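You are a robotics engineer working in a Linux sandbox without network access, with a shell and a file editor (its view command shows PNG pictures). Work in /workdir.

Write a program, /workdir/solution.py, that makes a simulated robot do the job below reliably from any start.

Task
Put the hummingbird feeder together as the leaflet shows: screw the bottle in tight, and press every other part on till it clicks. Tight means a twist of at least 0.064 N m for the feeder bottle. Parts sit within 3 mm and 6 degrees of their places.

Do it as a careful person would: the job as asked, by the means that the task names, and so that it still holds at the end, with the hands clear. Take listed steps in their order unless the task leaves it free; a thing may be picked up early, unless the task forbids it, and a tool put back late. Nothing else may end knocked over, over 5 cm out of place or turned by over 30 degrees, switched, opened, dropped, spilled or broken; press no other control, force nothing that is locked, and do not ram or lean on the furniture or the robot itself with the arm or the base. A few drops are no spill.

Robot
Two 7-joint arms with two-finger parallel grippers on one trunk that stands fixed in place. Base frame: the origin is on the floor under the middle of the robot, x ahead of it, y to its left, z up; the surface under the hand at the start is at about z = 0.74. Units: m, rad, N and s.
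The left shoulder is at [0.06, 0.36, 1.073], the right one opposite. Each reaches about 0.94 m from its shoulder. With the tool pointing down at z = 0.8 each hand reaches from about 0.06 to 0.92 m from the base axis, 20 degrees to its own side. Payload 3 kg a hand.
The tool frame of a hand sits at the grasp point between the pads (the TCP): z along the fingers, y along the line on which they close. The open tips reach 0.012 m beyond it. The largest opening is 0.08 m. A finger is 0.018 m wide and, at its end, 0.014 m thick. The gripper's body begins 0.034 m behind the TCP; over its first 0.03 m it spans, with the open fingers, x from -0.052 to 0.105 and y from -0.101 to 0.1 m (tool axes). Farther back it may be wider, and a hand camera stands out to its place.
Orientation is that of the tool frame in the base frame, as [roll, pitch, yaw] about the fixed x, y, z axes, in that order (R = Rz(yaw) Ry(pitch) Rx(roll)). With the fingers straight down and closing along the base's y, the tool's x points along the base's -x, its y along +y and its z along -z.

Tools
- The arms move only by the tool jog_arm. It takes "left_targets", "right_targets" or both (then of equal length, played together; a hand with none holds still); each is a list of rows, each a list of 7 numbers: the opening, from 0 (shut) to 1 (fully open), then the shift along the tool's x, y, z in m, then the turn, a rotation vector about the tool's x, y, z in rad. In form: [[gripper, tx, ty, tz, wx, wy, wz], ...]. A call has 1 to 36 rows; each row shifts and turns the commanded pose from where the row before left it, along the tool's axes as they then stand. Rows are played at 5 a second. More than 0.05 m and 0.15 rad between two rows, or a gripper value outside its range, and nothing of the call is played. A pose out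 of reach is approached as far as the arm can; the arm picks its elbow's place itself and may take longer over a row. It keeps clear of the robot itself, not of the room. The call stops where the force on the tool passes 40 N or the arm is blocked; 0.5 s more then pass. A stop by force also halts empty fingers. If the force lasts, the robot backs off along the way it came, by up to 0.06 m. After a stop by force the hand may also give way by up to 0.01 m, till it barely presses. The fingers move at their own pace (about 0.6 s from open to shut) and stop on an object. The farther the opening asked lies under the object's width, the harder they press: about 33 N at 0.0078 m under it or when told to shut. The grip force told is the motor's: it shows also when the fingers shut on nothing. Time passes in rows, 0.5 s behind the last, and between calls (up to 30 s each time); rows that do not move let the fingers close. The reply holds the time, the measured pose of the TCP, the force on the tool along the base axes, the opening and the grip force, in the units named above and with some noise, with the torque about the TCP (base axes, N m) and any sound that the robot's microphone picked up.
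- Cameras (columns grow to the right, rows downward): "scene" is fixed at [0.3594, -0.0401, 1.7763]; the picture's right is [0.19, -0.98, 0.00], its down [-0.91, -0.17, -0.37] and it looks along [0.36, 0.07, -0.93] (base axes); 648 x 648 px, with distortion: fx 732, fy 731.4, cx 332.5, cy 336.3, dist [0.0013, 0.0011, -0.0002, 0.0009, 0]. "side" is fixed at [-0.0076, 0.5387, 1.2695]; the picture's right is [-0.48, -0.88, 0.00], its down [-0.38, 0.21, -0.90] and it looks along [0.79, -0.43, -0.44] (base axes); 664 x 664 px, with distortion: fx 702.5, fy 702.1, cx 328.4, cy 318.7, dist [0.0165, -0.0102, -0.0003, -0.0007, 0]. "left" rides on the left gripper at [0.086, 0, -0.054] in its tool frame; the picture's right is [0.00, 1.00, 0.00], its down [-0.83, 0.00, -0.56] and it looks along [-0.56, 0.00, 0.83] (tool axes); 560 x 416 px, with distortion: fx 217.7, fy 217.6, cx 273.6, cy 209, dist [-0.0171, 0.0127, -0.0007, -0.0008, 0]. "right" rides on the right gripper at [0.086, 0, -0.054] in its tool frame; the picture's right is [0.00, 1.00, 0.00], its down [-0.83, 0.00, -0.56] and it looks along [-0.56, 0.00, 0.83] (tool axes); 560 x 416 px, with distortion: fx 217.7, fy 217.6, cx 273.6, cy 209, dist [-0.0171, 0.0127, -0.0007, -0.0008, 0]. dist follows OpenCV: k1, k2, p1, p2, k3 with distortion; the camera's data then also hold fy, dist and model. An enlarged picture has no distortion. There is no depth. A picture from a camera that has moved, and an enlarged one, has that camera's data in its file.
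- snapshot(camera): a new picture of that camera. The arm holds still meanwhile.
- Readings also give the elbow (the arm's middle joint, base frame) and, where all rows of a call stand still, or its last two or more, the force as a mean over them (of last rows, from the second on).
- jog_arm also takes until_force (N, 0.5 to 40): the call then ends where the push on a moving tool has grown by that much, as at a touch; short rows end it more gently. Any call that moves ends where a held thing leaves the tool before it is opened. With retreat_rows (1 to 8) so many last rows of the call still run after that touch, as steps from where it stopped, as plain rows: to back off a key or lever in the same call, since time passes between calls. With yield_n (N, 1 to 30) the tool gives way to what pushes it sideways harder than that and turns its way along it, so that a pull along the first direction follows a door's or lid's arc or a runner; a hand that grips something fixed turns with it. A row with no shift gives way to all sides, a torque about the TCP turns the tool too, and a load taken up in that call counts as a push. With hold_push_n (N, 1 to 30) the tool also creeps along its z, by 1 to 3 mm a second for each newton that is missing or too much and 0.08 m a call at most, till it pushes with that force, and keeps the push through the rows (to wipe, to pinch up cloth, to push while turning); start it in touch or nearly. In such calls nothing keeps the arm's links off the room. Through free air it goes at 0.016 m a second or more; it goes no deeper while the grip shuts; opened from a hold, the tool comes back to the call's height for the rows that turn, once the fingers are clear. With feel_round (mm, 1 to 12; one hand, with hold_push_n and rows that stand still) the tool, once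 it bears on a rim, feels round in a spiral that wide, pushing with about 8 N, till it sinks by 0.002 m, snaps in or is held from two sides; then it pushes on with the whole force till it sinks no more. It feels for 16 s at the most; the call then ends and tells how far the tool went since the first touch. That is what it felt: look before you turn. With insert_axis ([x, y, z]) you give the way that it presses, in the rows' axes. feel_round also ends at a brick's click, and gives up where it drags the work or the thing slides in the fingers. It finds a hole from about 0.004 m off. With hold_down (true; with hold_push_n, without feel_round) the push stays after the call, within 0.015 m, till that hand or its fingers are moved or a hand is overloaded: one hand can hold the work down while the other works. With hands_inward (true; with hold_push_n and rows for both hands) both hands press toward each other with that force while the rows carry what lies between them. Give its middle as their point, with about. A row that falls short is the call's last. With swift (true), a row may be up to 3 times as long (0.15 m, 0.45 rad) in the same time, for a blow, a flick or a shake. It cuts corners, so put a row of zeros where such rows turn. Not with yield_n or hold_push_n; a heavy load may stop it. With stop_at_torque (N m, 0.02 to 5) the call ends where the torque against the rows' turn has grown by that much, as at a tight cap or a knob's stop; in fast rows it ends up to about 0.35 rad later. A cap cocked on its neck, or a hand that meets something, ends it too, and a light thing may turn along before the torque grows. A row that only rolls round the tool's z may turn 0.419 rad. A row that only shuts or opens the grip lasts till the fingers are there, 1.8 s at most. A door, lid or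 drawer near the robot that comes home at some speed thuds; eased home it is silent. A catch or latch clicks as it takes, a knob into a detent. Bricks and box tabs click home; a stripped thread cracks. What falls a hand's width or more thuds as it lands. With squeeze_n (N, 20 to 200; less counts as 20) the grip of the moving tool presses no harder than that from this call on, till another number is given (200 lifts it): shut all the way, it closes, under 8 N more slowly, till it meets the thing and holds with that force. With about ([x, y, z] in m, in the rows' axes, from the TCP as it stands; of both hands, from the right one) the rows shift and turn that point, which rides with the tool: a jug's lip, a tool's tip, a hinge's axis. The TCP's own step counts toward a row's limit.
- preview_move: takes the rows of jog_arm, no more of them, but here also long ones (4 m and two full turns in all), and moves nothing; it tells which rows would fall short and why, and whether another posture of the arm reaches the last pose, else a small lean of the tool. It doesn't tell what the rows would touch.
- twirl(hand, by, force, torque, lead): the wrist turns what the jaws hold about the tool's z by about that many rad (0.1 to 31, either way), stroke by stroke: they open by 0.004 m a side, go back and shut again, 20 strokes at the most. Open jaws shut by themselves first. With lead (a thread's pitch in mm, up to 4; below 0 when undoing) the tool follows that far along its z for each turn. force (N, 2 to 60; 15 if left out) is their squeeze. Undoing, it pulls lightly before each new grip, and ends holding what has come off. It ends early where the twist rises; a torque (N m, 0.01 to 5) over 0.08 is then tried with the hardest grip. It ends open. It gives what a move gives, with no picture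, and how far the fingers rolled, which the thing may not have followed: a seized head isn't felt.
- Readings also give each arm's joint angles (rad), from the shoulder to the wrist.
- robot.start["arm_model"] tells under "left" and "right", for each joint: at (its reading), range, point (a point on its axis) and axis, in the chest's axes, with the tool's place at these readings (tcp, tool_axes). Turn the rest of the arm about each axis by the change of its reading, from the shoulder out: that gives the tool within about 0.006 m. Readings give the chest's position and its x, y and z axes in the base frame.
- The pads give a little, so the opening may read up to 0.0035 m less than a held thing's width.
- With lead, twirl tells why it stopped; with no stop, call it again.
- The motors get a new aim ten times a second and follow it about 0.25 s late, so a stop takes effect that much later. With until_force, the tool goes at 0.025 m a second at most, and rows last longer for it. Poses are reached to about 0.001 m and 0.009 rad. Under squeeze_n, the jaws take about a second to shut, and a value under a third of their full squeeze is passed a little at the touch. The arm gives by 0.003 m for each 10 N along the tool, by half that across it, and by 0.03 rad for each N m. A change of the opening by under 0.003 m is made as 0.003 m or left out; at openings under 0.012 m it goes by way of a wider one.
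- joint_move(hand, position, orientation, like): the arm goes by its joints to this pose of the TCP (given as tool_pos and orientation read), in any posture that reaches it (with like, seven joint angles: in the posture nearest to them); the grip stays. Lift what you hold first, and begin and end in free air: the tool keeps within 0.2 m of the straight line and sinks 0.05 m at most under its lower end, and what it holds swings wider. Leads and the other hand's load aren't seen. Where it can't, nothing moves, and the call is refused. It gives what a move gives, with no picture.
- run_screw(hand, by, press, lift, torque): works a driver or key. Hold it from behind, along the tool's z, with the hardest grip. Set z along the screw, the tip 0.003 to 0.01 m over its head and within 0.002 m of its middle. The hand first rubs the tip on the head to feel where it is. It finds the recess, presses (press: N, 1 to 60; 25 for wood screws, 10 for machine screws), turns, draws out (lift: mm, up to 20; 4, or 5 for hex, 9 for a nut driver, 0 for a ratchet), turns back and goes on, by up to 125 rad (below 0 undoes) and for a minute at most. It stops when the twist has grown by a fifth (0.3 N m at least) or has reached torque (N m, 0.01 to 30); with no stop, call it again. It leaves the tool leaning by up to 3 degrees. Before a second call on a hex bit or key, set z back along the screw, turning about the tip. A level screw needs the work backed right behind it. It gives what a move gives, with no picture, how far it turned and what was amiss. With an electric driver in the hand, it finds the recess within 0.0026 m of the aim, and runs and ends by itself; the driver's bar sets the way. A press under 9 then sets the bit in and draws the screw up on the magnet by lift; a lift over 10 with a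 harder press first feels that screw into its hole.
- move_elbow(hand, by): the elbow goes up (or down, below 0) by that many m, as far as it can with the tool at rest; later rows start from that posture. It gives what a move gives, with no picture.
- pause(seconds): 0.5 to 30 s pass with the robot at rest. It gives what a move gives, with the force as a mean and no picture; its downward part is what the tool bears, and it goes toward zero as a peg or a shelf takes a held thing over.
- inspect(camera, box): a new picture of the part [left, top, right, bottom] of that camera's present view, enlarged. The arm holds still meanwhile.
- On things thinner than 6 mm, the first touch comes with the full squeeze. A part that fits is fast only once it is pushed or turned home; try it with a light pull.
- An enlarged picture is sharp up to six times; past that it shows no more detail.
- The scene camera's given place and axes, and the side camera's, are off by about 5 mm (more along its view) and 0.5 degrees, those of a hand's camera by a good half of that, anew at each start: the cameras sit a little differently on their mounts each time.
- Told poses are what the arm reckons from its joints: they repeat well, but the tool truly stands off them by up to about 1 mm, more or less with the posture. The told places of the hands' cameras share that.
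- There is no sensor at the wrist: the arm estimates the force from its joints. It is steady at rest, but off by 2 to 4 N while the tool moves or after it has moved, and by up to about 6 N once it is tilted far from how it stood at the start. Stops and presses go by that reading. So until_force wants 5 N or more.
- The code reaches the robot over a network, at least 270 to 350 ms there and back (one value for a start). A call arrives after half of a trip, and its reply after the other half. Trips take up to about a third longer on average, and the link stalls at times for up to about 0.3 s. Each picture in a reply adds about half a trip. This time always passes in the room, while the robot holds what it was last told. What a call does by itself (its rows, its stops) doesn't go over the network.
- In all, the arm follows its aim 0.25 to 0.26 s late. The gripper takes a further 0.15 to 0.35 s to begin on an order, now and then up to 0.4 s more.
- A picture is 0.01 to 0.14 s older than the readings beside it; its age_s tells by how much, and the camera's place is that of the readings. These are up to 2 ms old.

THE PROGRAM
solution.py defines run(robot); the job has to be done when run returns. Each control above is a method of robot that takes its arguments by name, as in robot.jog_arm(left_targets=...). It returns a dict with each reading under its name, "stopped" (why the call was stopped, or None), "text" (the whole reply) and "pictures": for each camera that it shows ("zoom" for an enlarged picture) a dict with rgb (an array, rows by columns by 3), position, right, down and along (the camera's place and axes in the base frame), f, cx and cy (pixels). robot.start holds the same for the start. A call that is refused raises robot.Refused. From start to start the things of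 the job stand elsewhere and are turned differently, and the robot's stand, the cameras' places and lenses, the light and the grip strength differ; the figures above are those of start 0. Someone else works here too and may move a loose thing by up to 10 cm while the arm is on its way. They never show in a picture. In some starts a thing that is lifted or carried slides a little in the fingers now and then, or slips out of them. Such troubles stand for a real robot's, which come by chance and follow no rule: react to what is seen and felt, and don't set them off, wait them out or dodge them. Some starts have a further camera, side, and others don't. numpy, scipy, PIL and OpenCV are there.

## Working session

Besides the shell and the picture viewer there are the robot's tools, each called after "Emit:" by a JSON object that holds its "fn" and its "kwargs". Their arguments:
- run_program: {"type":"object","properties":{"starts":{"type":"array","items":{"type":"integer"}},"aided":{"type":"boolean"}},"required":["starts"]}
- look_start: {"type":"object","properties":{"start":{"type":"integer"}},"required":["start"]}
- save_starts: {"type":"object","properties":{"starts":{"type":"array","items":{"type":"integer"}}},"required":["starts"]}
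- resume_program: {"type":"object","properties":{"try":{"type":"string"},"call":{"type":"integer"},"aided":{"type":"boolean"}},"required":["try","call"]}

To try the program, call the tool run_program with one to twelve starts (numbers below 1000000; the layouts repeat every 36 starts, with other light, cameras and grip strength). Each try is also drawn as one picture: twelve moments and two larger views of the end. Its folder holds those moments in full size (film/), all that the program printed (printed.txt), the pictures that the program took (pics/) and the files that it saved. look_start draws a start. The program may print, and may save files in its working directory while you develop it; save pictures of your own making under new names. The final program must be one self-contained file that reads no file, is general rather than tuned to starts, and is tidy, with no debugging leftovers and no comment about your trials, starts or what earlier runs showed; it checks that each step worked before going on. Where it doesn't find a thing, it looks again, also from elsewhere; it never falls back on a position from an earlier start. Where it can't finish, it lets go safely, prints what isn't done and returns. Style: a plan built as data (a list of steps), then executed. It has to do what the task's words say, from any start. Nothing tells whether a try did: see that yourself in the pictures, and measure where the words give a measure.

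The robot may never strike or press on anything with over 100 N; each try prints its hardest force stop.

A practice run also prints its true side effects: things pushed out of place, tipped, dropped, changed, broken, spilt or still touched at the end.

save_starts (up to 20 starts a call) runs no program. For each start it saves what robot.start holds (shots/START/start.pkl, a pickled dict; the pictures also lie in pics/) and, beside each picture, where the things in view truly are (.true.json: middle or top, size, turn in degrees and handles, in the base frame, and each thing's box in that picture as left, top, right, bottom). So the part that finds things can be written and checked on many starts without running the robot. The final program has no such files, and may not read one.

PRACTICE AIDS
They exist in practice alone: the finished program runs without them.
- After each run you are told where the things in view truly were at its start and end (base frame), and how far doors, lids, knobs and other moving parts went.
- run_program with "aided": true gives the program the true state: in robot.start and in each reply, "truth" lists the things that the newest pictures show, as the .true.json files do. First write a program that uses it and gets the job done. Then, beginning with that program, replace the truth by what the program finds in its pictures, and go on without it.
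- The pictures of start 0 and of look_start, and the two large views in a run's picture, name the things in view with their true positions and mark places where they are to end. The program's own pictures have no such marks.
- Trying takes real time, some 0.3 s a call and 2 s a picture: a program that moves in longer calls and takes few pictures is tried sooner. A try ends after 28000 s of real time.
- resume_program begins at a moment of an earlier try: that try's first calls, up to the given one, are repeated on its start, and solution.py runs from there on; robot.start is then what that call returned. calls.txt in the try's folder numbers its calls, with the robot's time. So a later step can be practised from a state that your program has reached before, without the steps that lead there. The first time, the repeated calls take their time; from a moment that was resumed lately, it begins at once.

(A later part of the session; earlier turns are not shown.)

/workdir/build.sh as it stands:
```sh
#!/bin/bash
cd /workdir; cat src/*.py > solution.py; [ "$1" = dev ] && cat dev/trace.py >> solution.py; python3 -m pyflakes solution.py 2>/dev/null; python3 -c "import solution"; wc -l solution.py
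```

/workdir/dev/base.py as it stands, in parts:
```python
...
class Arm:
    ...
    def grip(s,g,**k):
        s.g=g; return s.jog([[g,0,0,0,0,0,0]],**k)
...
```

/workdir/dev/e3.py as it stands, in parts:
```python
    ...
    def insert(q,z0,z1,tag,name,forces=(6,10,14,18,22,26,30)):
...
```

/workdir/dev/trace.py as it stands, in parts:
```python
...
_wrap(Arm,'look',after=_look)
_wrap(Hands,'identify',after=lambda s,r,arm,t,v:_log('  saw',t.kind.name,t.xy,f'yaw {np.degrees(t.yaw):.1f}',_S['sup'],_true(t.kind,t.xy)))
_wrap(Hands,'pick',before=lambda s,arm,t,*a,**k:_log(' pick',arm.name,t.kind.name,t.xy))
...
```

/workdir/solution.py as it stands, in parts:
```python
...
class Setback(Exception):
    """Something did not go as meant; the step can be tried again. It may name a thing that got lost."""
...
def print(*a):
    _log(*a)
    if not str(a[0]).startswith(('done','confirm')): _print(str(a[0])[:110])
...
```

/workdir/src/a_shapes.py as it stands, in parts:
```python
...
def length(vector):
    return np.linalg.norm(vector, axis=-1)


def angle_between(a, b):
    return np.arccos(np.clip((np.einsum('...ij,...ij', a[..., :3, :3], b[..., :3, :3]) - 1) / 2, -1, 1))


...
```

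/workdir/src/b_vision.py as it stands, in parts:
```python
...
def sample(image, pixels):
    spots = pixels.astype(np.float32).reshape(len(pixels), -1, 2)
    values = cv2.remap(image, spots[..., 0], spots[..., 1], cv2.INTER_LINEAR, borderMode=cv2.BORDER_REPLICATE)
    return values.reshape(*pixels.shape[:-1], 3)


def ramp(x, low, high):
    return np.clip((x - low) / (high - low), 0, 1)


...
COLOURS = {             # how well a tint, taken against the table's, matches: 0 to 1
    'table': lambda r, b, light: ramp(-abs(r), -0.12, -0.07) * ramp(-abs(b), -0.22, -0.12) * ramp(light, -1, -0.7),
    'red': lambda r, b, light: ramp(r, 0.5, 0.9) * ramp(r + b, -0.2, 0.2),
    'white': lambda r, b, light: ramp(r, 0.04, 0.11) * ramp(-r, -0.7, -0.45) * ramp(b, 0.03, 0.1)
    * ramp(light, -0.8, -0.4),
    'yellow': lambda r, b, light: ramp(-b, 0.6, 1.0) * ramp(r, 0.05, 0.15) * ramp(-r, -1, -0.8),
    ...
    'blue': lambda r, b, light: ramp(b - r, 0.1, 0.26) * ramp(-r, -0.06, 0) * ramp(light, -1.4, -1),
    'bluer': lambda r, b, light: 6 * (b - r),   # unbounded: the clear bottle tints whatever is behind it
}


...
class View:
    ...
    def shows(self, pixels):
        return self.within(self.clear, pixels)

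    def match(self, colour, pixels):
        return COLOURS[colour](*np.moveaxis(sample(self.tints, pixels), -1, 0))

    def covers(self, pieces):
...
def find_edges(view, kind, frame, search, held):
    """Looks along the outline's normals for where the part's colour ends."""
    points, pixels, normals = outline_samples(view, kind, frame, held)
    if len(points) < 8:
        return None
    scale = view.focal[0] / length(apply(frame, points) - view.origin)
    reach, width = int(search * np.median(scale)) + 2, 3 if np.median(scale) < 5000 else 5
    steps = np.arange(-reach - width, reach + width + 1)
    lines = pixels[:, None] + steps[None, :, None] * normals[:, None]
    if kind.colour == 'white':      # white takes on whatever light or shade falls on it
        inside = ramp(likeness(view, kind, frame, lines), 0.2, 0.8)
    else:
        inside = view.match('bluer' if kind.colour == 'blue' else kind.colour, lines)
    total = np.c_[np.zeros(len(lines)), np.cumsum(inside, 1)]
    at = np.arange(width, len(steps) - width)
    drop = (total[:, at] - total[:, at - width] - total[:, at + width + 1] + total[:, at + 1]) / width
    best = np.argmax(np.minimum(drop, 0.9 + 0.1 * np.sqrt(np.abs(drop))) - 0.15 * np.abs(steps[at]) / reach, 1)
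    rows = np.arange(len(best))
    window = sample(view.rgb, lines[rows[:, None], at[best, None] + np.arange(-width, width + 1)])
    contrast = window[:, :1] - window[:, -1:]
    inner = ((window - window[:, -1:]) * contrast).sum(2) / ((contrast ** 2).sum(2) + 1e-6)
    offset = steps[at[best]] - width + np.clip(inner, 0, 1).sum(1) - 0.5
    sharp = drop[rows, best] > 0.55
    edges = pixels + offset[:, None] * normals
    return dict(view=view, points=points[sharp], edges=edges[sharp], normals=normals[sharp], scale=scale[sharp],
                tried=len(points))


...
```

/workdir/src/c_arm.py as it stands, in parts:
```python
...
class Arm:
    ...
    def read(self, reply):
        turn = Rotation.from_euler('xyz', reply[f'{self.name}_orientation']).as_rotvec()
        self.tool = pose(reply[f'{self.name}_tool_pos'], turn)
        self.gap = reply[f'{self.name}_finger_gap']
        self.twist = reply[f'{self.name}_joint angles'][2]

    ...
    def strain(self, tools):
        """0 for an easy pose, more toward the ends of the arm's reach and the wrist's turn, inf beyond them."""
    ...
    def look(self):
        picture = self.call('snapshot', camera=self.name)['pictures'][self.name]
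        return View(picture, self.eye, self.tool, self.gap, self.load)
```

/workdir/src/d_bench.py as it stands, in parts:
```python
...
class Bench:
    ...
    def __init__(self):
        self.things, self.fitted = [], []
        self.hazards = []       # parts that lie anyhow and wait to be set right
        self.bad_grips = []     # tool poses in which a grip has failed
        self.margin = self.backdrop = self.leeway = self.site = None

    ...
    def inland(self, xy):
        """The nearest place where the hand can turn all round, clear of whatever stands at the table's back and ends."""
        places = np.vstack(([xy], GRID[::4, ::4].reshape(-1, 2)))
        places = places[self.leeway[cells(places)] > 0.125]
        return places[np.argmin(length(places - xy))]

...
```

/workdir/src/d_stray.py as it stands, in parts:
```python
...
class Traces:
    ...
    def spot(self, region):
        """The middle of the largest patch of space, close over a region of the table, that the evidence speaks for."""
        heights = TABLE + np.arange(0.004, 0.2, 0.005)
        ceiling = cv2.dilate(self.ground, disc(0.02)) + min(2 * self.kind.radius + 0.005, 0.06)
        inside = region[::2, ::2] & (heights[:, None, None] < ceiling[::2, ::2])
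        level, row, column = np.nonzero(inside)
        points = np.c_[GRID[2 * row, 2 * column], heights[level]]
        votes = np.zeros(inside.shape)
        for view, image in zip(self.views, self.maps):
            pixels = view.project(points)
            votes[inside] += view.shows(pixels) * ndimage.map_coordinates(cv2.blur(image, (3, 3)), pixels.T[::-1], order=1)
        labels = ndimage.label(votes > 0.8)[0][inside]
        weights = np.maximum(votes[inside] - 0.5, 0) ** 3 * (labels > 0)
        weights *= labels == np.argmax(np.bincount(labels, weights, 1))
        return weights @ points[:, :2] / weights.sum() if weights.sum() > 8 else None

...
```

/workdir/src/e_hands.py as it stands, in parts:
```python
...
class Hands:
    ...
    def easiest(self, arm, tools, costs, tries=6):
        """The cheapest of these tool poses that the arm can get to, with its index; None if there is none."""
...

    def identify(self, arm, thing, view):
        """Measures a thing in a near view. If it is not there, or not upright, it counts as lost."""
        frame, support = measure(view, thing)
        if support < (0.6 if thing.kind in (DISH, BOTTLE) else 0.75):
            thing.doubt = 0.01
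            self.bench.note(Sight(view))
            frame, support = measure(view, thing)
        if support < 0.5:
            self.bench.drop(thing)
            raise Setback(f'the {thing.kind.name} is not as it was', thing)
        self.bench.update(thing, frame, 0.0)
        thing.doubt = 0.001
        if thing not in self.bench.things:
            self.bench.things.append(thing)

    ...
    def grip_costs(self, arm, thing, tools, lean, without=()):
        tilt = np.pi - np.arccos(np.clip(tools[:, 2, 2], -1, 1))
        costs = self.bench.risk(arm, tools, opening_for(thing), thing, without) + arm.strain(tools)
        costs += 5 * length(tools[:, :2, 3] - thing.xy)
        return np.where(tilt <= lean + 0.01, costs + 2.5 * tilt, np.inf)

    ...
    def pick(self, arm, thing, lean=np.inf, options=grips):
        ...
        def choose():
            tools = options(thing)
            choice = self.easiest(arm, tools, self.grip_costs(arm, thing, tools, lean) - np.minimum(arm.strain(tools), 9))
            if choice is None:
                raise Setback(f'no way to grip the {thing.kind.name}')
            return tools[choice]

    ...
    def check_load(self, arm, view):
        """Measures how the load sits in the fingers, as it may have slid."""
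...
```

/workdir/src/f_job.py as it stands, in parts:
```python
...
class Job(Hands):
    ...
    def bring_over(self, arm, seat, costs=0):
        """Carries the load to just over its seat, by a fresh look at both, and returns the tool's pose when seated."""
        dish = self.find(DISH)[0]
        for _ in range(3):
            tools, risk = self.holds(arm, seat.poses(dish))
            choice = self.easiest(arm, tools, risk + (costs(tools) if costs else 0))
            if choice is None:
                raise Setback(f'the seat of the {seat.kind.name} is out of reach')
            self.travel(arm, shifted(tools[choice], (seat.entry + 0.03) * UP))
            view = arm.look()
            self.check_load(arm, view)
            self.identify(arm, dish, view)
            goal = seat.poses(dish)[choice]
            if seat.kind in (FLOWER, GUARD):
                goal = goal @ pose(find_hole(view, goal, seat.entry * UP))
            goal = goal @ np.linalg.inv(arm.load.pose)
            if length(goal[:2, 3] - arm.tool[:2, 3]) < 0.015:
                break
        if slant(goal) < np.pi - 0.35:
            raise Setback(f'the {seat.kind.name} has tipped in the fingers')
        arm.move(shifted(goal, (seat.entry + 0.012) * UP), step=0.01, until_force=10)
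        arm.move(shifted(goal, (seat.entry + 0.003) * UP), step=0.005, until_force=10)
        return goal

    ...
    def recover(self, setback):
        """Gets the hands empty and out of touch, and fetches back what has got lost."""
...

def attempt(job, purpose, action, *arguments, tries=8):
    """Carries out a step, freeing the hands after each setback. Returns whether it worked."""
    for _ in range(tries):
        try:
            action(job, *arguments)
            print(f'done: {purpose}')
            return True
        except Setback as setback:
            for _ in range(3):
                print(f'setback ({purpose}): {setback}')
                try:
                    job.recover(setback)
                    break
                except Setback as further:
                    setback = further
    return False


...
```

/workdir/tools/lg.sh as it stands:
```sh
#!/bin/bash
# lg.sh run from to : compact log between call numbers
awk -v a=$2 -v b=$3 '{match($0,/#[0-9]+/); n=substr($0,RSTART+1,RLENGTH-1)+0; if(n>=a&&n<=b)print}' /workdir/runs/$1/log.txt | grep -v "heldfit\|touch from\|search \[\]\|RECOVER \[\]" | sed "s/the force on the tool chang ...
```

```bash
cd /workdir && python3 - <<'E'
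import sys; sys.path.insert(0,'tools'); from sub import sub
sub('src/b_vision.py',
("""    'bluer': lambda r, b, light: 6 * (b - r),   # unbounded: the clear bottle tints whatever is behind it
}
""","""}
EDGE_COLOURS = {        # looser matches, for where a part is known to be: glare pales red, clear blue tints anything
    **COLOURS,
    'red': lambda r, b, light: np.maximum(COLOURS['red'](r, b, light), ramp(r, 0.22, 0.36) * ramp(b, 0.05, 0.15)),
    'blue': lambda r, b, light: 6 * (b - r),
}
"""),
("""    def match(self, colour, pixels):
        return COLOURS[colour](*np.moveaxis(sample(self.tints, pixels), -1, 0))
""","""    def match(self, colour, pixels):
        return EDGE_COLOURS[colour](*np.moveaxis(sample(self.tints, pixels), -1, 0))
"""),
("view.match('bluer' if kind.colour == 'blue' else kind.colour, lines)","view.match(kind.colour, lines)"))
for f in ('d_bench','e_hands'):
    s=open(f'src/{f}.py').read().replace('bad_grips','bad_poses'); open(f'src/{f}.py','w').write(s)
sub('src/d_bench.py',("# tool poses in which a grip has failed","# tool poses in which a grip or a look has failed"),
("""        for grip in self.bad_poses:
            risk += 2 * (length(tools[:, :3, 3] - grip[:3, 3]) < 0.012) * (angle_between(tools, grip) < 0.2)""",
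"""        for bad in self.bad_poses:
            risk += 2 * (length(tools[:, :3, 3] - bad[:3, 3]) < 0.012) * (angle_between(tools, bad) < 0.2)"""))
sub('src/f_job.py',("""            view = arm.look()
            self.check_load(arm, view)
            self.identify(arm, dish, view)
""","""            view = arm.look()
            self.bench.bad_poses.append(tools[choice])
            self.check_load(arm, view)
            self.identify(arm, dish, view)
            self.bench.bad_poses.pop()
"""))
E
grep -n "bluer\|\.match(" src/*.py; awk 'length>120{print FILENAME": "FNR": "length}' src/*.py
```

```text
src/b_vision.py:200:        inside = view.match(kind.colour, lines)
src/b_vision.py:293:        score = view.match('yellow', pixels)
src/b_vision.py:295:        score = view.match('red', pixels)
src/d_stray.py:15:    if colour == 'white':       # in the shade it takes on the table's green; in glare it is only bluer than the table
src/d_stray.py:17:        bluer = (blue > cv2.medianBlur(blue.astype(np.uint8), 121) + 9.0) & (blue > 0.92 * view.rgb[..., 1])
src/d_stray.py:18:        match = np.where(view.rgb[..., 1] > 246, bluer, match | (r > 0.055) & (r < 0.35) & (b > -0.15))
src/d_bench.py: 84: 121
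src/d_stray.py: 77: 123
src/e_hands.py: 191: 122
```

```bash
cd /workdir && python3 - <<'E'
import sys; sys.path.insert(0,'tools'); from sub import sub
sub('src/d_bench.py',('"""The nearest place where the hand can turn all round, clear of whatever stands at the table\'s back and ends."""','"""The nearest place where the hand can turn all round, clear of what stands at the table\'s back and ends."""'))
sub('src/d_stray.py',("""            votes[inside] += view.shows(pixels) * ndimage.map_coordinates(cv2.blur(image, (3, 3)), pixels.T[::-1], order=1)
""","""            speaks = ndimage.map_coordinates(cv2.blur(image, (3, 3)), pixels.T[::-1], order=1)
            votes[inside] += view.shows(pixels) * speaks
"""))
sub('src/e_hands.py',("""            choice = self.easiest(arm, tools, self.grip_costs(arm, thing, tools, lean) - np.minimum(arm.strain(tools), 9))
""","""            costs = self.grip_costs(arm, thing, tools, lean) - np.minimum(arm.strain(tools), 9)
            choice = self.easiest(arm, tools, costs)
"""))
E
awk 'length>120{print FILENAME": "FNR": "length}' src/*.py; grep -n "bluer'" dev/*.py | head -3; ./build.sh dev
```

```text
2043 solution.py
```

Emit:
{"fn": "run_program", "kwargs": {"starts": [49,50,51,52,53,54,55,56,57,58], "aided": true}}

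```text
start 49: the program ran to its end; ended at 864 s after 428 calls; force stops 0; side effects: none; picture: runs/035_start49/film.png
truly, at the start (base frame, m): nectar dish middle [0.787, 0.014, 0.761], turned -3.0 degrees; feeder cover middle [0.762, 0.216, 0.752], turned -90.0 degrees; feeder flower middle [0.778, 0.376, 0.749], turned 141.0 degrees; bee guard middle [0.606, -0.343, 0.748], turned -40.0 degrees; feeder flower middle [0.633, 0.118, 0.749], turned -151.0 degrees; bee guard middle [0.617, -0.04, 0.748], turned 78.0 degrees; feeder flower middle [0.623, 0.333, 0.749], turned -73.0 degrees; bee guard middle [0.647, -0.098, 0.748], turned 142.0 degrees; feeder flower middle [0.663, 0.419, 0.749], turned -144.0 degrees; bee guard middle [0.63, -0.145, 0.748], turned 95.0 degrees; feeder bottle middle [0.761, -0.24, 0.768], turned 140.0 degrees; hanger cap middle [0.763, -0.407, 0.76], turned -6.0 degrees; draining peg middle [0.714, -0.304, 0.761], turned -57.0 degrees
truly, at the end (base frame, m): nectar dish middle [0.628, 0.091, 0.761], turned -60.0 degrees; feeder cover middle [0.628, 0.091, 0.77], turned -149.0 degrees; feeder flower middle [0.653, 0.048, 0.776], turned 69.0 degrees; bee guard middle [0.584, 0.065, 0.787], turned 3.0 degrees; feeder flower middle [0.602, 0.134, 0.776], turned 152.0 degrees; bee guard middle [0.602, 0.134, 0.787], turned 60.0 degrees; feeder flower middle [0.584, 0.065, 0.776], turned 156.0 degrees; bee guard middle [0.671, 0.116, 0.787], turned 180.0 degrees; feeder flower middle [0.671, 0.116, 0.776], turned 155.0 degrees; bee guard middle [0.653, 0.048, 0.787], turned -59.0 degrees; feeder bottle middle [0.628, 0.091, 0.843], turned -120.0 degrees; hanger cap middle [0.628, 0.091, 0.929], turned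 27.0 degrees; draining peg middle [0.714, -0.304, 0.761], turned -57.0 degrees
setback (press flower 2 on): the flower slipped out of the fingers
setback (press flower 2 on): the flower slipped out of the fingers
the feeder is together

start 50: the program ran to its end; ended at 785 s after 401 calls; force stops 0; side effects: none; picture: runs/035_start50/film.png
truly, at the start (base frame, m): nectar dish middle [0.703, 0.183, 0.761], turned 179.0 degrees; feeder cover middle [0.749, 0.489, 0.752], turned -103.0 degrees; feeder flower middle [0.758, 0.345, 0.749], turned 139.0 degrees; bee guard middle [0.784, 0.016, 0.748], turned -50.0 degrees; feeder flower middle [0.589, 0.332, 0.749], turned 5.0 degrees; bee guard middle [0.67, 0.028, 0.748], turned 127.0 degrees; feeder flower middle [0.549, 0.392, 0.749], turned 148.0 degrees; bee guard middle [0.73, -0.024, 0.748], turned -23.0 degrees; feeder flower middle [0.582, 0.473, 0.749], turned 115.0 degrees; bee guard middle [0.809, -0.186, 0.748], turned 160.0 degrees; feeder bottle middle [0.711, -0.143, 0.768], turned -63.0 degrees; hanger cap middle [0.565, -0.123, 0.76], turned -55.0 degrees; draining peg middle [0.802, -0.1, 0.761], turned -92.0 degrees
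truly, at the end (base frame, m): nectar dish middle [0.632, 0.051, 0.761], turned 137.0 degrees; feeder cover middle [0.632, 0.051, 0.77], turned -132.0 degrees; feeder flower middle [0.67, 0.018, 0.776], turned 102.0 degrees; bee guard middle [0.599, 0.014, 0.787], turned -103.0 degrees; feeder flower middle [0.595, 0.085, 0.776], turned 30.0 degrees; bee guard middle [0.67, 0.018, 0.787], turned -42.0 degrees; feeder flower middle [0.666, 0.089, 0.776], turned 30.0 degrees; bee guard middle [0.666, 0.089, 0.787], turned -42.0 degrees; feeder flower middle [0.599, 0.014, 0.776], turned 27.0 degrees; bee guard middle [0.595, 0.085, 0.787], turned 138.0 degrees; feeder bottle middle [0.632, 0.051, 0.843], turned -133.0 degrees; hanger cap middle [0.632, 0.051, 0.929], turned -38.0 degrees
setback (press bee guard 2 on): no way to grip the bee guard
the feeder is together

start 51: the program ran to its end; ended at 789 s after 403 calls; force stops 0; side effects: none; picture: runs/035_start51/film.png
truly, at the start (base frame, m): nectar dish middle [0.754, -0.047, 0.761], turned -91.0 degrees; feeder cover middle [0.745, 0.18, 0.752], turned 23.0 degrees; feeder flower middle [0.581, 0.288, 0.749], turned -5.0 degrees; bee guard middle [0.916, -0.258, 0.748], turned 131.0 degrees; feeder flower middle [0.591, 0.005, 0.749], turned 143.0 degrees; bee guard middle [0.706, -0.187, 0.748], turned 9.0 degrees; feeder flower middle [0.649, 0.422, 0.749], turned -139.0 degrees; bee guard middle [0.69, -0.318, 0.748], turned -171.0 degrees; feeder flower middle [0.662, 0.318, 0.749], turned 33.0 degrees; bee guard middle [0.847, -0.243, 0.748], turned 111.0 degrees; feeder bottle middle [0.596, -0.202, 0.768], turned 107.0 degrees; hanger cap middle [0.718, -0.474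, 0.76], turned 162.0 degrees; draining peg middle [0.772, -0.229, 0.761], turned -90.0 degrees
truly, at the end (base frame, m): nectar dish middle [0.661, -0.029, 0.761], turned -150.0 degrees; feeder cover middle [0.661, -0.029, 0.77], turned -150.0 degrees; feeder flower middle [0.704, -0.004, 0.776], turned -61.0 degrees; bee guard middle [0.617, -0.054, 0.787], turned 1.0 degrees; feeder flower middle [0.685, -0.072, 0.776], turned 11.0 degrees; bee guard middle [0.685, -0.072, 0.787], turned -61.0 degrees; feeder flower middle [0.617, -0.054, 0.776], turned 153.0 degrees; bee guard middle [0.704, -0.004, 0.787], turned 63.0 degrees; feeder flower middle [0.636, 0.014, 0.776], turned -60.0 degrees; bee guard middle [0.636, 0.014, 0.787], turned 59.0 degrees; feeder bottle middle [0.661, -0.029, 0.843], turned -120.0 degrees; hanger cap middle [0.661, -0.029, 0.929], turned -151.0 degrees; draining peg middle [0.77, -0.228, 0.761], turned -90.0 degrees
setback (press bee guard 3 on): no way to grip the bee guard
the feeder is together

start 52: the program ran to its end; ended at 748 s after 377 calls; force stops 0; side effects: none; picture: runs/035_start52/film.png
truly, at the start (base frame, m): nectar dish middle [0.722, -0.119, 0.761], turned -90.0 degrees; feeder cover middle [0.806, 0.128, 0.752], turned 81.0 degrees; feeder flower middle [0.55, -0.143, 0.749], turned -18.0 degrees; bee guard middle [0.855, -0.209, 0.748], turned 41.0 degrees; feeder flower middle [0.704, 0.306, 0.749], turned 94.0 degrees; bee guard middle [0.574, -0.367, 0.748], turned 85.0 degrees; feeder flower middle [0.647, 0.187, 0.749], turned -141.0 degrees; bee guard middle [0.716, -0.435, 0.748], turned -29.0 degrees; feeder flower middle [0.64, 0.117, 0.749], turned -14.0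 degrees; bee guard middle [0.628, -0.267, 0.748], turned -51.0 degrees; feeder bottle middle [0.565, -0.323, 0.768], turned 143.0 degrees; hanger cap middle [0.534, -0.44, 0.76], turned 27.0 degrees; draining peg middle [0.772, -0.329, 0.761], turned -90.0 degrees
truly, at the end (base frame, m): nectar dish middle [0.656, -0.047, 0.761], turned -146.0 degrees; feeder cover middle [0.656, -0.047, 0.77], turned 35.0 degrees; feeder flower middle [0.628, -0.006, 0.776], turned -125.0 degrees; bee guard middle [0.628, -0.006, 0.787], turned -16.0 degrees; feeder flower middle [0.615, -0.076, 0.776], turned 15.0 degrees; bee guard middle [0.615, -0.076, 0.787], turned 64.0 degrees; feeder flower middle [0.698, -0.019, 0.776], turned 88.0 degrees; bee guard middle [0.698, -0.019, 0.787], turned -114.0 degrees; feeder flower middle [0.685, -0.088, 0.776], turned 15.0 degrees; bee guard middle [0.685, -0.088, 0.787], turned 4.0 degrees; feeder bottle middle [0.656, -0.047, 0.843], turned -104.0 degrees; hanger cap middle [0.656, -0.047, 0.929], turned 35.0 degrees; draining peg middle [0.772, -0.329, 0.761], turned -90.0 degrees
the feeder is together

start 53: the program ran to its end; ended at 870 s after 437 calls; force stops 0; side effects: none; picture: runs/035_start53/film.png
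truly, at the start (base frame, m): nectar dish middle [0.781, -0.118, 0.761], turned 93.0 degrees; feeder cover middle [0.696, 0.143, 0.752], turned -158.0 degrees; feeder flower middle [0.609, -0.283, 0.749], turned 129.0 degrees; bee guard middle [0.598, -0.354, 0.748], turned -151.0 degrees; feeder flower middle [0.564, 0.13, 0.749], turned -179.0 degrees; bee guard middle [0.596, -0.185, 0.748], turned -128.0 degrees; feeder flower middle [0.551, 0.234, 0.749], turned -97.0 degrees; bee guard middle [0.647, -0.168, 0.748], turned 66.0 degrees; feeder flower middle [0.63, -0.015, 0.749], turned 158.0 degrees; bee guard middle [0.885, -0.392, 0.748], turned -55.0 degrees; feeder bottle middle [0.637, -0.437, 0.768], turned 170.0 degrees; hanger cap middle [0.946, -0.39, 0.76], turned 21.0 degrees; draining peg middle [0.772, -0.329, 0.761], turned -90.0 degrees
truly, at the end (base frame, m): nectar dish middle [0.655, -0.049, 0.761], turned 34.0 degrees; feeder cover middle [0.655, -0.049, 0.77], turned 124.0 degrees; feeder flower middle [0.627, -0.007, 0.776], turned 17.0 degrees; bee guard middle [0.627, -0.007, 0.787], turned -177.0 degrees; feeder flower middle [0.614, -0.077, 0.776], turned 86.0 degrees; bee guard middle [0.697, -0.02, 0.787], turned -116.0 degrees; feeder flower middle [0.697, -0.02, 0.776], turned 159.0 degrees; bee guard middle [0.684, -0.09, 0.787], turned 4.0 degrees; feeder flower middle [0.684, -0.09, 0.776], turned 159.0 degrees; bee guard middle [0.614, -0.077, 0.787], turned -56.0 degrees; feeder bottle middle [0.655, -0.049, 0.843], turned -116.0 degrees; hanger cap middle [0.655, -0.049, 0.929], turned -144.0 degrees; draining peg middle [0.77, -0.329, 0.761], turned -90.0 degrees
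setback (press flower 3 on): the fingers did not close on the flower
setback (press flower 3 on): the flower is not as it was
the feeder is together

start 54: the program ran to its end; ended at 859 s after 425 calls; force stops 0; side effects: none; picture: runs/035_start54/film.png
truly, at the start (base frame, m): nectar dish middle [0.682, -0.007, 0.761], turned -111.0 degrees; feeder cover middle [0.748, 0.244, 0.752], turned 78.0 degrees; feeder flower middle [0.607, 0.199, 0.749], turned 129.0 degrees; bee guard middle [0.664, -0.208, 0.748], turned 1.0 degrees; feeder flower middle [0.6, 0.404, 0.749], turned 84.0 degrees; bee guard middle [0.878, -0.118, 0.748], turned -60.0 degrees; feeder flower middle [0.717, 0.374, 0.749], turned -84.0 degrees; bee guard middle [0.874, -0.24, 0.748], turned -71.0 degrees; feeder flower middle [0.558, 0.287, 0.749], turned -165.0 degrees; bee guard middle [0.739, -0.357, 0.748], turned 175.0 degrees; feeder bottle middle [0.622, -0.378, 0.768], turned -177.0 degrees; hanger cap middle [0.808, -0.429, 0.76], turned -12.0 degrees; draining peg middle [0.772, -0.229, 0.761], turned -90.0 degrees
truly, at the end (base frame, m): nectar dish middle [0.658, -0.017, 0.761], turned -130.0 degrees; feeder cover middle [0.658, -0.017, 0.77], turned 50.0 degrees; feeder flower middle [0.696, -0.05, 0.776], turned 174.0 degrees; bee guard middle [0.696, -0.05, 0.787], turned 138.0 degrees; feeder flower middle [0.626, -0.055, 0.776], turned -39.0 degrees; bee guard middle [0.62, 0.015, 0.787], turned -159.0 degrees; feeder flower middle [0.691, 0.021, 0.776], turned 177.0 degrees; bee guard middle [0.626, -0.055, 0.787], turned -101.0 degrees; feeder flower middle [0.62, 0.015, 0.776], turned -110.0 degrees; bee guard middle [0.691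, 0.021, 0.787], turned 19.0 degrees; feeder bottle middle [0.658, -0.017, 0.843], turned -105.0 degrees; hanger cap middle [0.658, -0.017, 0.929], turned 141.0 degrees; draining peg middle [0.772, -0.229, 0.761], turned -90.0 degrees
setback (stand the bottle on the draining peg): the bottle is not as it was
setback (stand the bottle on the draining peg): the bottle slipped out of the fingers
the feeder is together

start 55: the program ran to its end; ended at 780 s after 418 calls; force stops 0; side effects: none; picture: runs/035_start55/film.png
truly, at the start (base frame, m): nectar dish middle [0.748, -0.058, 0.761], turned 96.0 degrees; feeder cover middle [0.885, 0.205, 0.752], turned -115.0 degrees; feeder flower middle [0.609, 0.1, 0.749], turned -37.0 degrees; bee guard middle [0.701, 0.095, 0.748], turned 38.0 degrees; feeder flower middle [0.65, 0.456, 0.749], turned -106.0 degrees; bee guard middle [0.803, -0.325, 0.748], turned 69.0 degrees; feeder flower middle [0.643, 0.359, 0.749], turned -84.0 degrees; bee guard middle [0.585, 0.025, 0.748], turned 155.0 degrees; feeder flower middle [0.658, 0.188, 0.749], turned 5.0 degrees; bee guard middle [0.695, -0.245, 0.748], turned 166.0 degrees; feeder bottle middle [0.638, -0.307, 0.768], turned -98.0 degrees; hanger cap middle [0.56, -0.103, 0.76], turned -94.0 degrees; draining peg middle [0.772, -0.229, 0.761], turned -90.0 degrees
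truly, at the end (base frame, m): nectar dish middle [0.629, -0.087, 0.761], turned 75.0 degrees; feeder cover middle [0.629, -0.087, 0.77], turned 165.0 degrees; feeder flower middle [0.678, -0.1, 0.776], turned -14.0 degrees; bee guard middle [0.642, -0.038, 0.787], turned -16.0 degrees; feeder flower middle [0.616, -0.135, 0.776], turned -83.0 degrees; bee guard middle [0.581, -0.074, 0.787], turned 46.0 degrees; feeder flower middle [0.581, -0.074, 0.776], turned -157.0 degrees; bee guard middle [0.678, -0.1, 0.787], turned 165.0 degrees; feeder flower middle [0.642, -0.038, 0.776], turned -86.0 degrees; bee guard middle [0.616, -0.135, 0.787], turned -136.0 degrees; feeder bottle middle [0.629, -0.087, 0.843], turned -75.0 degrees; hanger cap middle [0.629, -0.087, 0.929], turned 156.0 degrees; draining peg middle [0.773, -0.228, 0.761], turned -90.0 degrees
setback (set the dish where both hands can work): the dish slipped out of the fingers
setback (press bee guard 4 on): the fingers met something on the way to the bee guard
the feeder is together

start 56: the program ran to its end; ended at 681 s after 352 calls; force stops 0; side effects: none; picture: runs/035_start56/film.png
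truly, at the start (base frame, m): nectar dish middle [0.703, -0.005, 0.761], turned -1.0 degrees; feeder cover middle [0.758, 0.374, 0.752], turned -27.0 degrees; feeder flower middle [0.647, 0.172, 0.749], turned -85.0 degrees; bee guard middle [0.668, -0.473, 0.748], turned 67.0 degrees; feeder flower middle [0.577, 0.242, 0.749], turned -157.0 degrees; bee guard middle [0.701, -0.144, 0.748], turned 114.0 degrees; feeder flower middle [0.56, 0.363, 0.749], turned 33.0 degrees; bee guard middle [0.555, -0.068, 0.748], turned -2.0 degrees; feeder flower middle [0.794, 0.145, 0.749], turned -159.0 degrees; bee guard middle [0.547, -0.11, 0.748], turned -99.0 degrees; feeder bottle middle [0.587, -0.347, 0.768], turned -72.0 degrees; hanger cap middle [0.717, -0.329, 0.76], turned -64.0 degrees; draining peg middle [0.772, -0.229, 0.761], turned -90.0 degrees
truly, at the end (base frame, m): nectar dish middle [0.678, -0.018, 0.761], turned -60.0 degrees; feeder cover middle [0.678, -0.018, 0.77], turned -151.0 degrees; feeder flower middle [0.703, -0.061, 0.776], turned -62.0 degrees; bee guard middle [0.635, -0.042, 0.787], turned 118.0 degrees; feeder flower middle [0.722, 0.007, 0.776], turned 81.0 degrees; bee guard middle [0.703, -0.061, 0.787], turned 120.0 degrees; feeder flower middle [0.654, 0.026, 0.776], turned 11.0 degrees; bee guard middle [0.654, 0.026, 0.787], turned -61.0 degrees; feeder flower middle [0.635, -0.042, 0.776], turned 86.0 degrees; bee guard middle [0.722, 0.007, 0.787], turned -179.0 degrees; feeder bottle middle [0.678, -0.018, 0.843], turned -121.0 degrees; hanger cap middle [0.678, -0.018, 0.929], turned -150.0 degrees; draining peg middle [0.772, -0.229, 0.761], turned -90.0 degrees
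the feeder is together

start 57: the program ran to its end; ended at 729 s after 390 calls; force stops 0; side effects: none; picture: runs/035_start57/film.png
truly, at the start (base frame, m): nectar dish middle [0.749, -0.027, 0.761], turned 86.0 degrees; feeder cover middle [0.797, 0.192, 0.752], turned 170.0 degrees; feeder flower middle [0.576, 0.108, 0.749], turned -84.0 degrees; bee guard middle [0.642, -0.393, 0.748], turned -101.0 degrees; feeder flower middle [0.675, 0.259, 0.749], turned 76.0 degrees; bee guard middle [0.568, -0.237, 0.748], turned -152.0 degrees; feeder flower middle [0.62, 0.464, 0.749], turned -127.0 degrees; bee guard middle [0.663, -0.485, 0.748], turned 126.0 degrees; feeder flower middle [0.697, 0.33, 0.749], turned 132.0 degrees; bee guard middle [0.643, -0.292, 0.748], turned -7.0 degrees; feeder bottle middle [0.682, -0.137, 0.768], turned -130.0 degrees; hanger cap middle [0.846, -0.352, 0.76], turned -90.0 degrees; draining peg middle [0.772, -0.229, 0.761], turned -90.0 degrees
truly, at the end (base frame, m): nectar dish middle [0.639, 0.038, 0.761], turned 35.0 degrees; feeder cover middle [0.639, 0.038, 0.77], turned 125.0 degrees; feeder flower middle [0.61, 0.079, 0.776], turned 89.0 degrees; bee guard middle [0.668, -0.003, 0.787], turned -116.0 degrees; feeder flower middle [0.68, 0.066, 0.776], turned -55.0 degrees; bee guard middle [0.61, 0.079, 0.787], turned 125.0 degrees; feeder flower middle [0.598, 0.009, 0.776], turned 158.0 degrees; bee guard middle [0.598, 0.009, 0.787], turned 125.0 degrees; feeder flower middle [0.668, -0.003, 0.776], turned 87.0 degrees; bee guard middle [0.68, 0.066, 0.787], turned -54.0 degrees; feeder bottle middle [0.639, 0.038, 0.843], turned 163.0 degrees; hanger cap middle [0.639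, 0.038, 0.929], turned 37.0 degrees; draining peg middle [0.771, -0.228, 0.761], turned -90.0 degrees
the feeder is together

start 58: the program ran to its end; ended at 750 s after 400 calls; force stops 0; side effects: none; picture: runs/035_start58/film.png
truly, at the start (base frame, m): nectar dish middle [0.776, -0.01, 0.761], turned -32.0 degrees; feeder cover middle [0.85, 0.24, 0.752], turned 179.0 degrees; feeder flower middle [0.74, 0.288, 0.749], turned -100.0 degrees; bee guard middle [0.546, -0.169, 0.748], turned 55.0 degrees; feeder flower middle [0.605, 0.141, 0.749], turned -1.0 degrees; bee guard middle [0.577, -0.085, 0.748], turned -167.0 degrees; feeder flower middle [0.692, 0.385, 0.749], turned 118.0 degrees; bee guard middle [0.65, -0.422, 0.748], turned -134.0 degrees; feeder flower middle [0.634, 0.216, 0.749], turned -124.0 degrees; bee guard middle [0.721, -0.385, 0.748], turned -121.0 degrees; feeder bottle middle [0.551, -0.128, 0.767], turned 48.0 degrees; hanger cap middle [0.659, -0.26, 0.76], turned 71.0 degrees; draining peg middle [0.772, -0.229, 0.761], turned -90.0 degrees
truly, at the end (base frame, m): nectar dish middle [0.683, -0.008, 0.761], turned -88.0 degrees; feeder cover middle [0.683, -0.008, 0.77], turned 92.0 degrees; feeder flower middle [0.685, -0.058, 0.776], turned -158.0 degrees; bee guard middle [0.633, -0.01, 0.787], turned 90.0 degrees; feeder flower middle [0.681, 0.042, 0.776], turned 53.0 degrees; bee guard middle [0.681, 0.042, 0.787], turned -148.0 degrees; feeder flower middle [0.633, -0.01, 0.776], turned -18.0 degrees; bee guard middle [0.685, -0.058, 0.787], turned 151.0 degrees; feeder flower middle [0.733, -0.006, 0.776], turned 130.0 degrees; bee guard middle [0.733, -0.006, 0.787], turned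 -150.0 degrees; feeder bottle middle [0.683, -0.008, 0.843], turned -107.0 degrees; hanger cap middle [0.683, -0.008, 0.929], turned 4.0 degrees; draining peg middle [0.771, -0.229, 0.761], turned -90.0 degrees
setback (press the cover on): no way to grip the cover
the feeder is together
```

```bash
cd /workdir; ls runs | tail -10; for s in 50 51 58; do n=$(grep "no way to grip" runs/035_start$s/log.txt | head -1| sed 's/.*#\([0-9]*\)\].*/\1/'); echo "=== $s"; tools/lg.sh 035_start$s $((n-6)) $((n+14)) 150; done; s=55; n=$(grep "met something" runs/035_start$s/log.txt | head -1| sed 's/.*#\([0-9]*\)\].*/\1/'); echo "=== $s"; tools/lg.sh 035_start$s $((n-10)) $((n+24)) 170
```

```text
035_start49
035_start50
035_start51
035_start52
035_start53
035_start54
035_start55
035_start56
035_start57
035_start58
=== 50
#200] done: press bee guard 1 on
#200] pick left bee guard [0.7725 0.0175]
#205] saw bee guard [0.7838 0.016 ] yaw 9.2 0.97 err=[-0.2 0. ] z=[0.74, 0.756] tilt=0
#205] setback (press bee guard 2 on): no way to grip the bee guard
#206] pick right bee guard [ 0.735 -0.0225]
#210] saw bee guard [ 0.7295 -0.0241] yaw -23.2 0.92 err=[-0.5 -0.1] z=[0.74, 0.756] tilt=0
#215] holds 0.0169 at [-0.0656 -0.0461 14.5996] lean 0 spin 0.58
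#218] in hand: shift [-0. 0.3 -0.2] turn [-0. 0.1 0. ] err=[-1.1 -0.2] z=[0.814, 0.83] tilt=0
#218] saw dish [0.6321 0.0581] yaw -0.9 0.96 err=[-0.9 0.1] z=[0.74, 0.782] tilt=0
=== 51
#220] jog right {hp: 18} [0.6571, 0.0187, 0.7918] f [-5.7, -1.6, 17.4] tz -0.01 gap 0.0166 ['heard: snap']
#223] done: press bee guard 2 on
#223] pick right bee guard [ 0.845 -0.2375]
#226] saw bee guard [ 0.8478 -0.2428] yaw -7.8 1.0 err=[0.8 0.2] z=[0.74, 0.756] tilt=0
#226] setback (press bee guard 3 on): no way to grip the bee guard
#227] pick right bee guard [ 0.8478 -0.2428]
#230] saw bee guard [ 0.8479 -0.2431] yaw -8.8 1.0 err=[ 0.9 -0.1] z=[0.74, 0.756] tilt=0
#235] holds 0.0166 at [ 1.6681 -0.0294 15.1113] lean 7 spin -0.93
#238] jog right {uf: 6} [0.7202, -0.3501, 0.7552] f [-1.5, 1.2, 2.4] tz 0.18 gap 0.0166 
#238] touched at [ 0.2 -0.1 -0. ]
#240] put bee guard [ 0.7201 -0.35 ]
#240] pick right bee guard [ 0.7201 -0.35 ]
=== 58
#68] saw cover [0.8498 0.2396] yaw -1.3 1.0 err=[-0.2 -0.4] z=[0.74, 0.765] tilt=0
#68] setback (press the cover on): no way to grip the cover
#69] pick left cover [0.8498 0.2396]
#72] saw cover [0.8504 0.2396] yaw -1.6 1.0 err=[ 0.4 -0.4] z=[0.74, 0.765] tilt=0
#77] holds 0.043 at [ 6.5209 -0.0193 25.4799] lean 14 spin 0.39
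#80] jog left {uf: 6} [0.7611, 0.4705, 0.7663] f [-0.5, 0.7, 1.2] tz -0.2 gap 0.043 
#80] touched at [ 1.1 0.5 -0.1]
#82] put cover [0.7598 0.47 ]
#82] pick left cover [0.7598 0.47 ]
=== 55
#273] jog right {hp: 10} [0.5793, -0.0953, 0.7954] f [-1.0, 0.7, 9.2] tz 0.08 gap 0.0164 
#274] jog right {hp: 18} [0.5789, -0.0953, 0.7945] f [-3.7, -1.2, 17.9] tz 0.14 gap 0.0164 ['heard: snap']
#277] done: press bee guard 3 on
#277] pick right bee guard [ 0.695 -0.235]
#280] saw bee guard [ 0.6953 -0.2454] yaw -14.6 1.0 err=[ 0.3 -0.4] z=[0.74, 0.756] tilt=0
#283] jog right {uf: 10} [0.6965, -0.2454, 0.7617] f [1.6, -2.6, 0.8] tz -0.1 gap 0.0275 
#283] setback (press bee guard 4 on): the fingers met something on the way to the bee guard
#284] pick right bee guard [ 0.6953 -0.2454]
#287] saw bee guard [ 0.6954 -0.2449] yaw -13.6 1.0 err=[0.4 0.1] z=[0.74, 0.756] tilt=0
#292] holds 0.0164 at [-7.3978 0.0043 15.998 ] lean 28 spin -0.71
#295] jog right {uf: 6} [0.5804, -0.4702, 0.7576] f [0.3, -1.3, 2.2] tz 0.03 gap 0.0164 
#295] touched at [ 0.4 -0.2 -0. ]
#297] put bee guard [ 0.5792 -0.4705]
#297] pick right bee guard [ 0.5792 -0.4705]
#300] saw bee guard [ 0.58 -0.4707] yaw -0.1 1.0 err=[1. 0.3] z=[0.74, 0.756] tilt=0
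#305] holds 0.0167 at [-0.1091 -0.0296 13.9014] lean 0 spin -0.05
```

```bash
cd /workdir && python3 - <<'E'
import sys; sys.path.insert(0,'tools'); from sub import sub
sub('src/f_job.py',('''def attempt(job, purpose, action, *arguments, tries=8):
    """Carries out a step, freeing the hands after each setback. Returns whether it worked."""
    for _ in range(tries):
        try:
            action(job, *arguments)
            print(f'done: {purpose}')
            return True
        except Setback as setback:
            for _ in range(3):
                print(f'setback ({purpose}): {setback}')
                try:
                    job.recover(setback)
                    break
                except Setback as further:
                    setback = further
    return False
''','''def setback_in(action, *arguments):
    """Carries out an action and returns the setback that it met, or None."""
    try:
        action(*arguments)
    except Setback as setback:
        return setback
    except (ValueError, IndexError, cv2.error) as error:
        return Setback(f'a measurement gave nothing to go by ({error})')
    return None


def attempt(job, purpose, action, *arguments, tries=8):
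    """Carries out a step, freeing the hands after each setback. Returns whether it worked."""
    for _ in range(tries):
        setback = setback_in(action, job, *arguments)
        if not setback:
            print(f'done: {purpose}')
            return True
        for _ in range(3):
            if setback:
                print(f'setback ({purpose}): {setback}')
                setback = setback_in(job.recover, setback)
    return False
'''))
E
./build.sh; python3 - <<'E'
import ast,re,collections
src=open('/workdir/solution.py').read(); tree=ast.parse(src)
words=collections.Counter(re.findall(r'[A-Za-z_]\w*',re.sub(r'""".*?"""|#.*','',src)))
uses=collections.Counter()
for n in ast.walk(tree):
    if isinstance(n,ast.Name) and isinstance(n.ctx,ast.Load): uses[n.id]+=1
    if isinstance(n,ast.Attribute) and isinstance(n.ctx,ast.Load): uses[n.attr]+=1
for n in ast.walk(tree):
    if isinstance(n,(ast.FunctionDef,ast.ClassDef)) and not uses[n.name] and not n.name.startswith('__'): print('unused def',n.name)
    if isinstance(n,ast.Attribute) and isinstance(n.ctx,ast.Store) and not uses[n.attr]: print('unused attr',n.attr)
    if isinstance(n,ast.alias) and not uses[(n.asname or n.name)]: print('unused import',n.name)
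    if isinstance(n,ast.FunctionDef):
        loc={x.id for x in ast.walk(n) if isinstance(x,ast.Name) and isinstance(x.ctx,ast.Load)}
        for a in n.args.args+n.args.kwonlyargs:
            if a.arg not in loc and a.arg!='self': print('unused arg',n.name,a.arg)
        for x in ast.walk(n):
            if isinstance(x,ast.Name) and isinstance(x.ctx,ast.Store) and x.id not in loc and x.id!='_': print('unused local',n.name,x.id)
for n in tree.body:
    if isinstance(n,ast.Assign):
        for t in n.targets:
            if isinstance(t,ast.Name) and not uses[t.id]: print('unused const',t.id)
E
awk 'length>120{print FNR": "length}' solution.py; grep -n -i "truth\|open(\|pickle\|debug\|trial\|start [0-9]\|imwrite" solution.py; tail -32 solution.py
```

```text
1965 solution.py
unused def run
unused arg identify arm
    """Carries out an action and returns the setback that it met, or None."""
    try:
        action(*arguments)
    except Setback as setback:
        return setback
    except (ValueError, IndexError, cv2.error) as error:
        return Setback(f'a measurement gave nothing to go by ({error})')
    return None


def attempt(job, purpose, action, *arguments, tries=8):
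    """Carries out a step, freeing the hands after each setback. Returns whether it worked."""
    for _ in range(tries):
        setback = setback_in(action, job, *arguments)
        if not setback:
            print(f'done: {purpose}')
            return True
        for _ in range(3):
            if setback:
                print(f'setback ({purpose}): {setback}')
                setback = setback_in(job.recover, setback)
    return False


def run(robot):
    job, plan = Job(robot), make_plan()
    for index, step in enumerate(plan):
        if not attempt(job, *step):
            attempt(job, 'let go of everything', Job.clear_hands, tries=2)
            print('not done: ' + '; '.join(purpose for purpose, *_ in plan[index:]))
            return
    print('the feeder is together')
```

```bash
cd /workdir && sed -i 's/def identify(self, arm, thing, view)/def identify(self, thing, view)/; s/self\.identify(arm, /self.identify(/' src/e_hands.py src/f_job.py && sed -i "s/_wrap(Hands,'identify',after=lambda s,r,arm,t,v:/_wrap(Hands,'identify',after=lambda s,r,t,v:/" dev/trace.py && grep -n "identify(" src/*.py && ./build.sh && md5sum solution.py && cp solution.py dev/final_v1.py
```

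```text
src/e_hands.py:120:    def identify(self, thing, view):
src/e_hands.py:171:        self.identify(thing, arm.look())
src/e_hands.py:204:            self.identify(thing, view)
src/f_job.py:112:            self.identify(dish, view)
src/f_job.py:155:        self.identify(dish, view)
src/f_job.py:230:        self.identify(dish, arm.look())
src/f_job.py:260:        self.identify(dish, arm.look())
1965 solution.py
d7ff55fc1c678bfa2fd6383fc4223e73  solution.py
```

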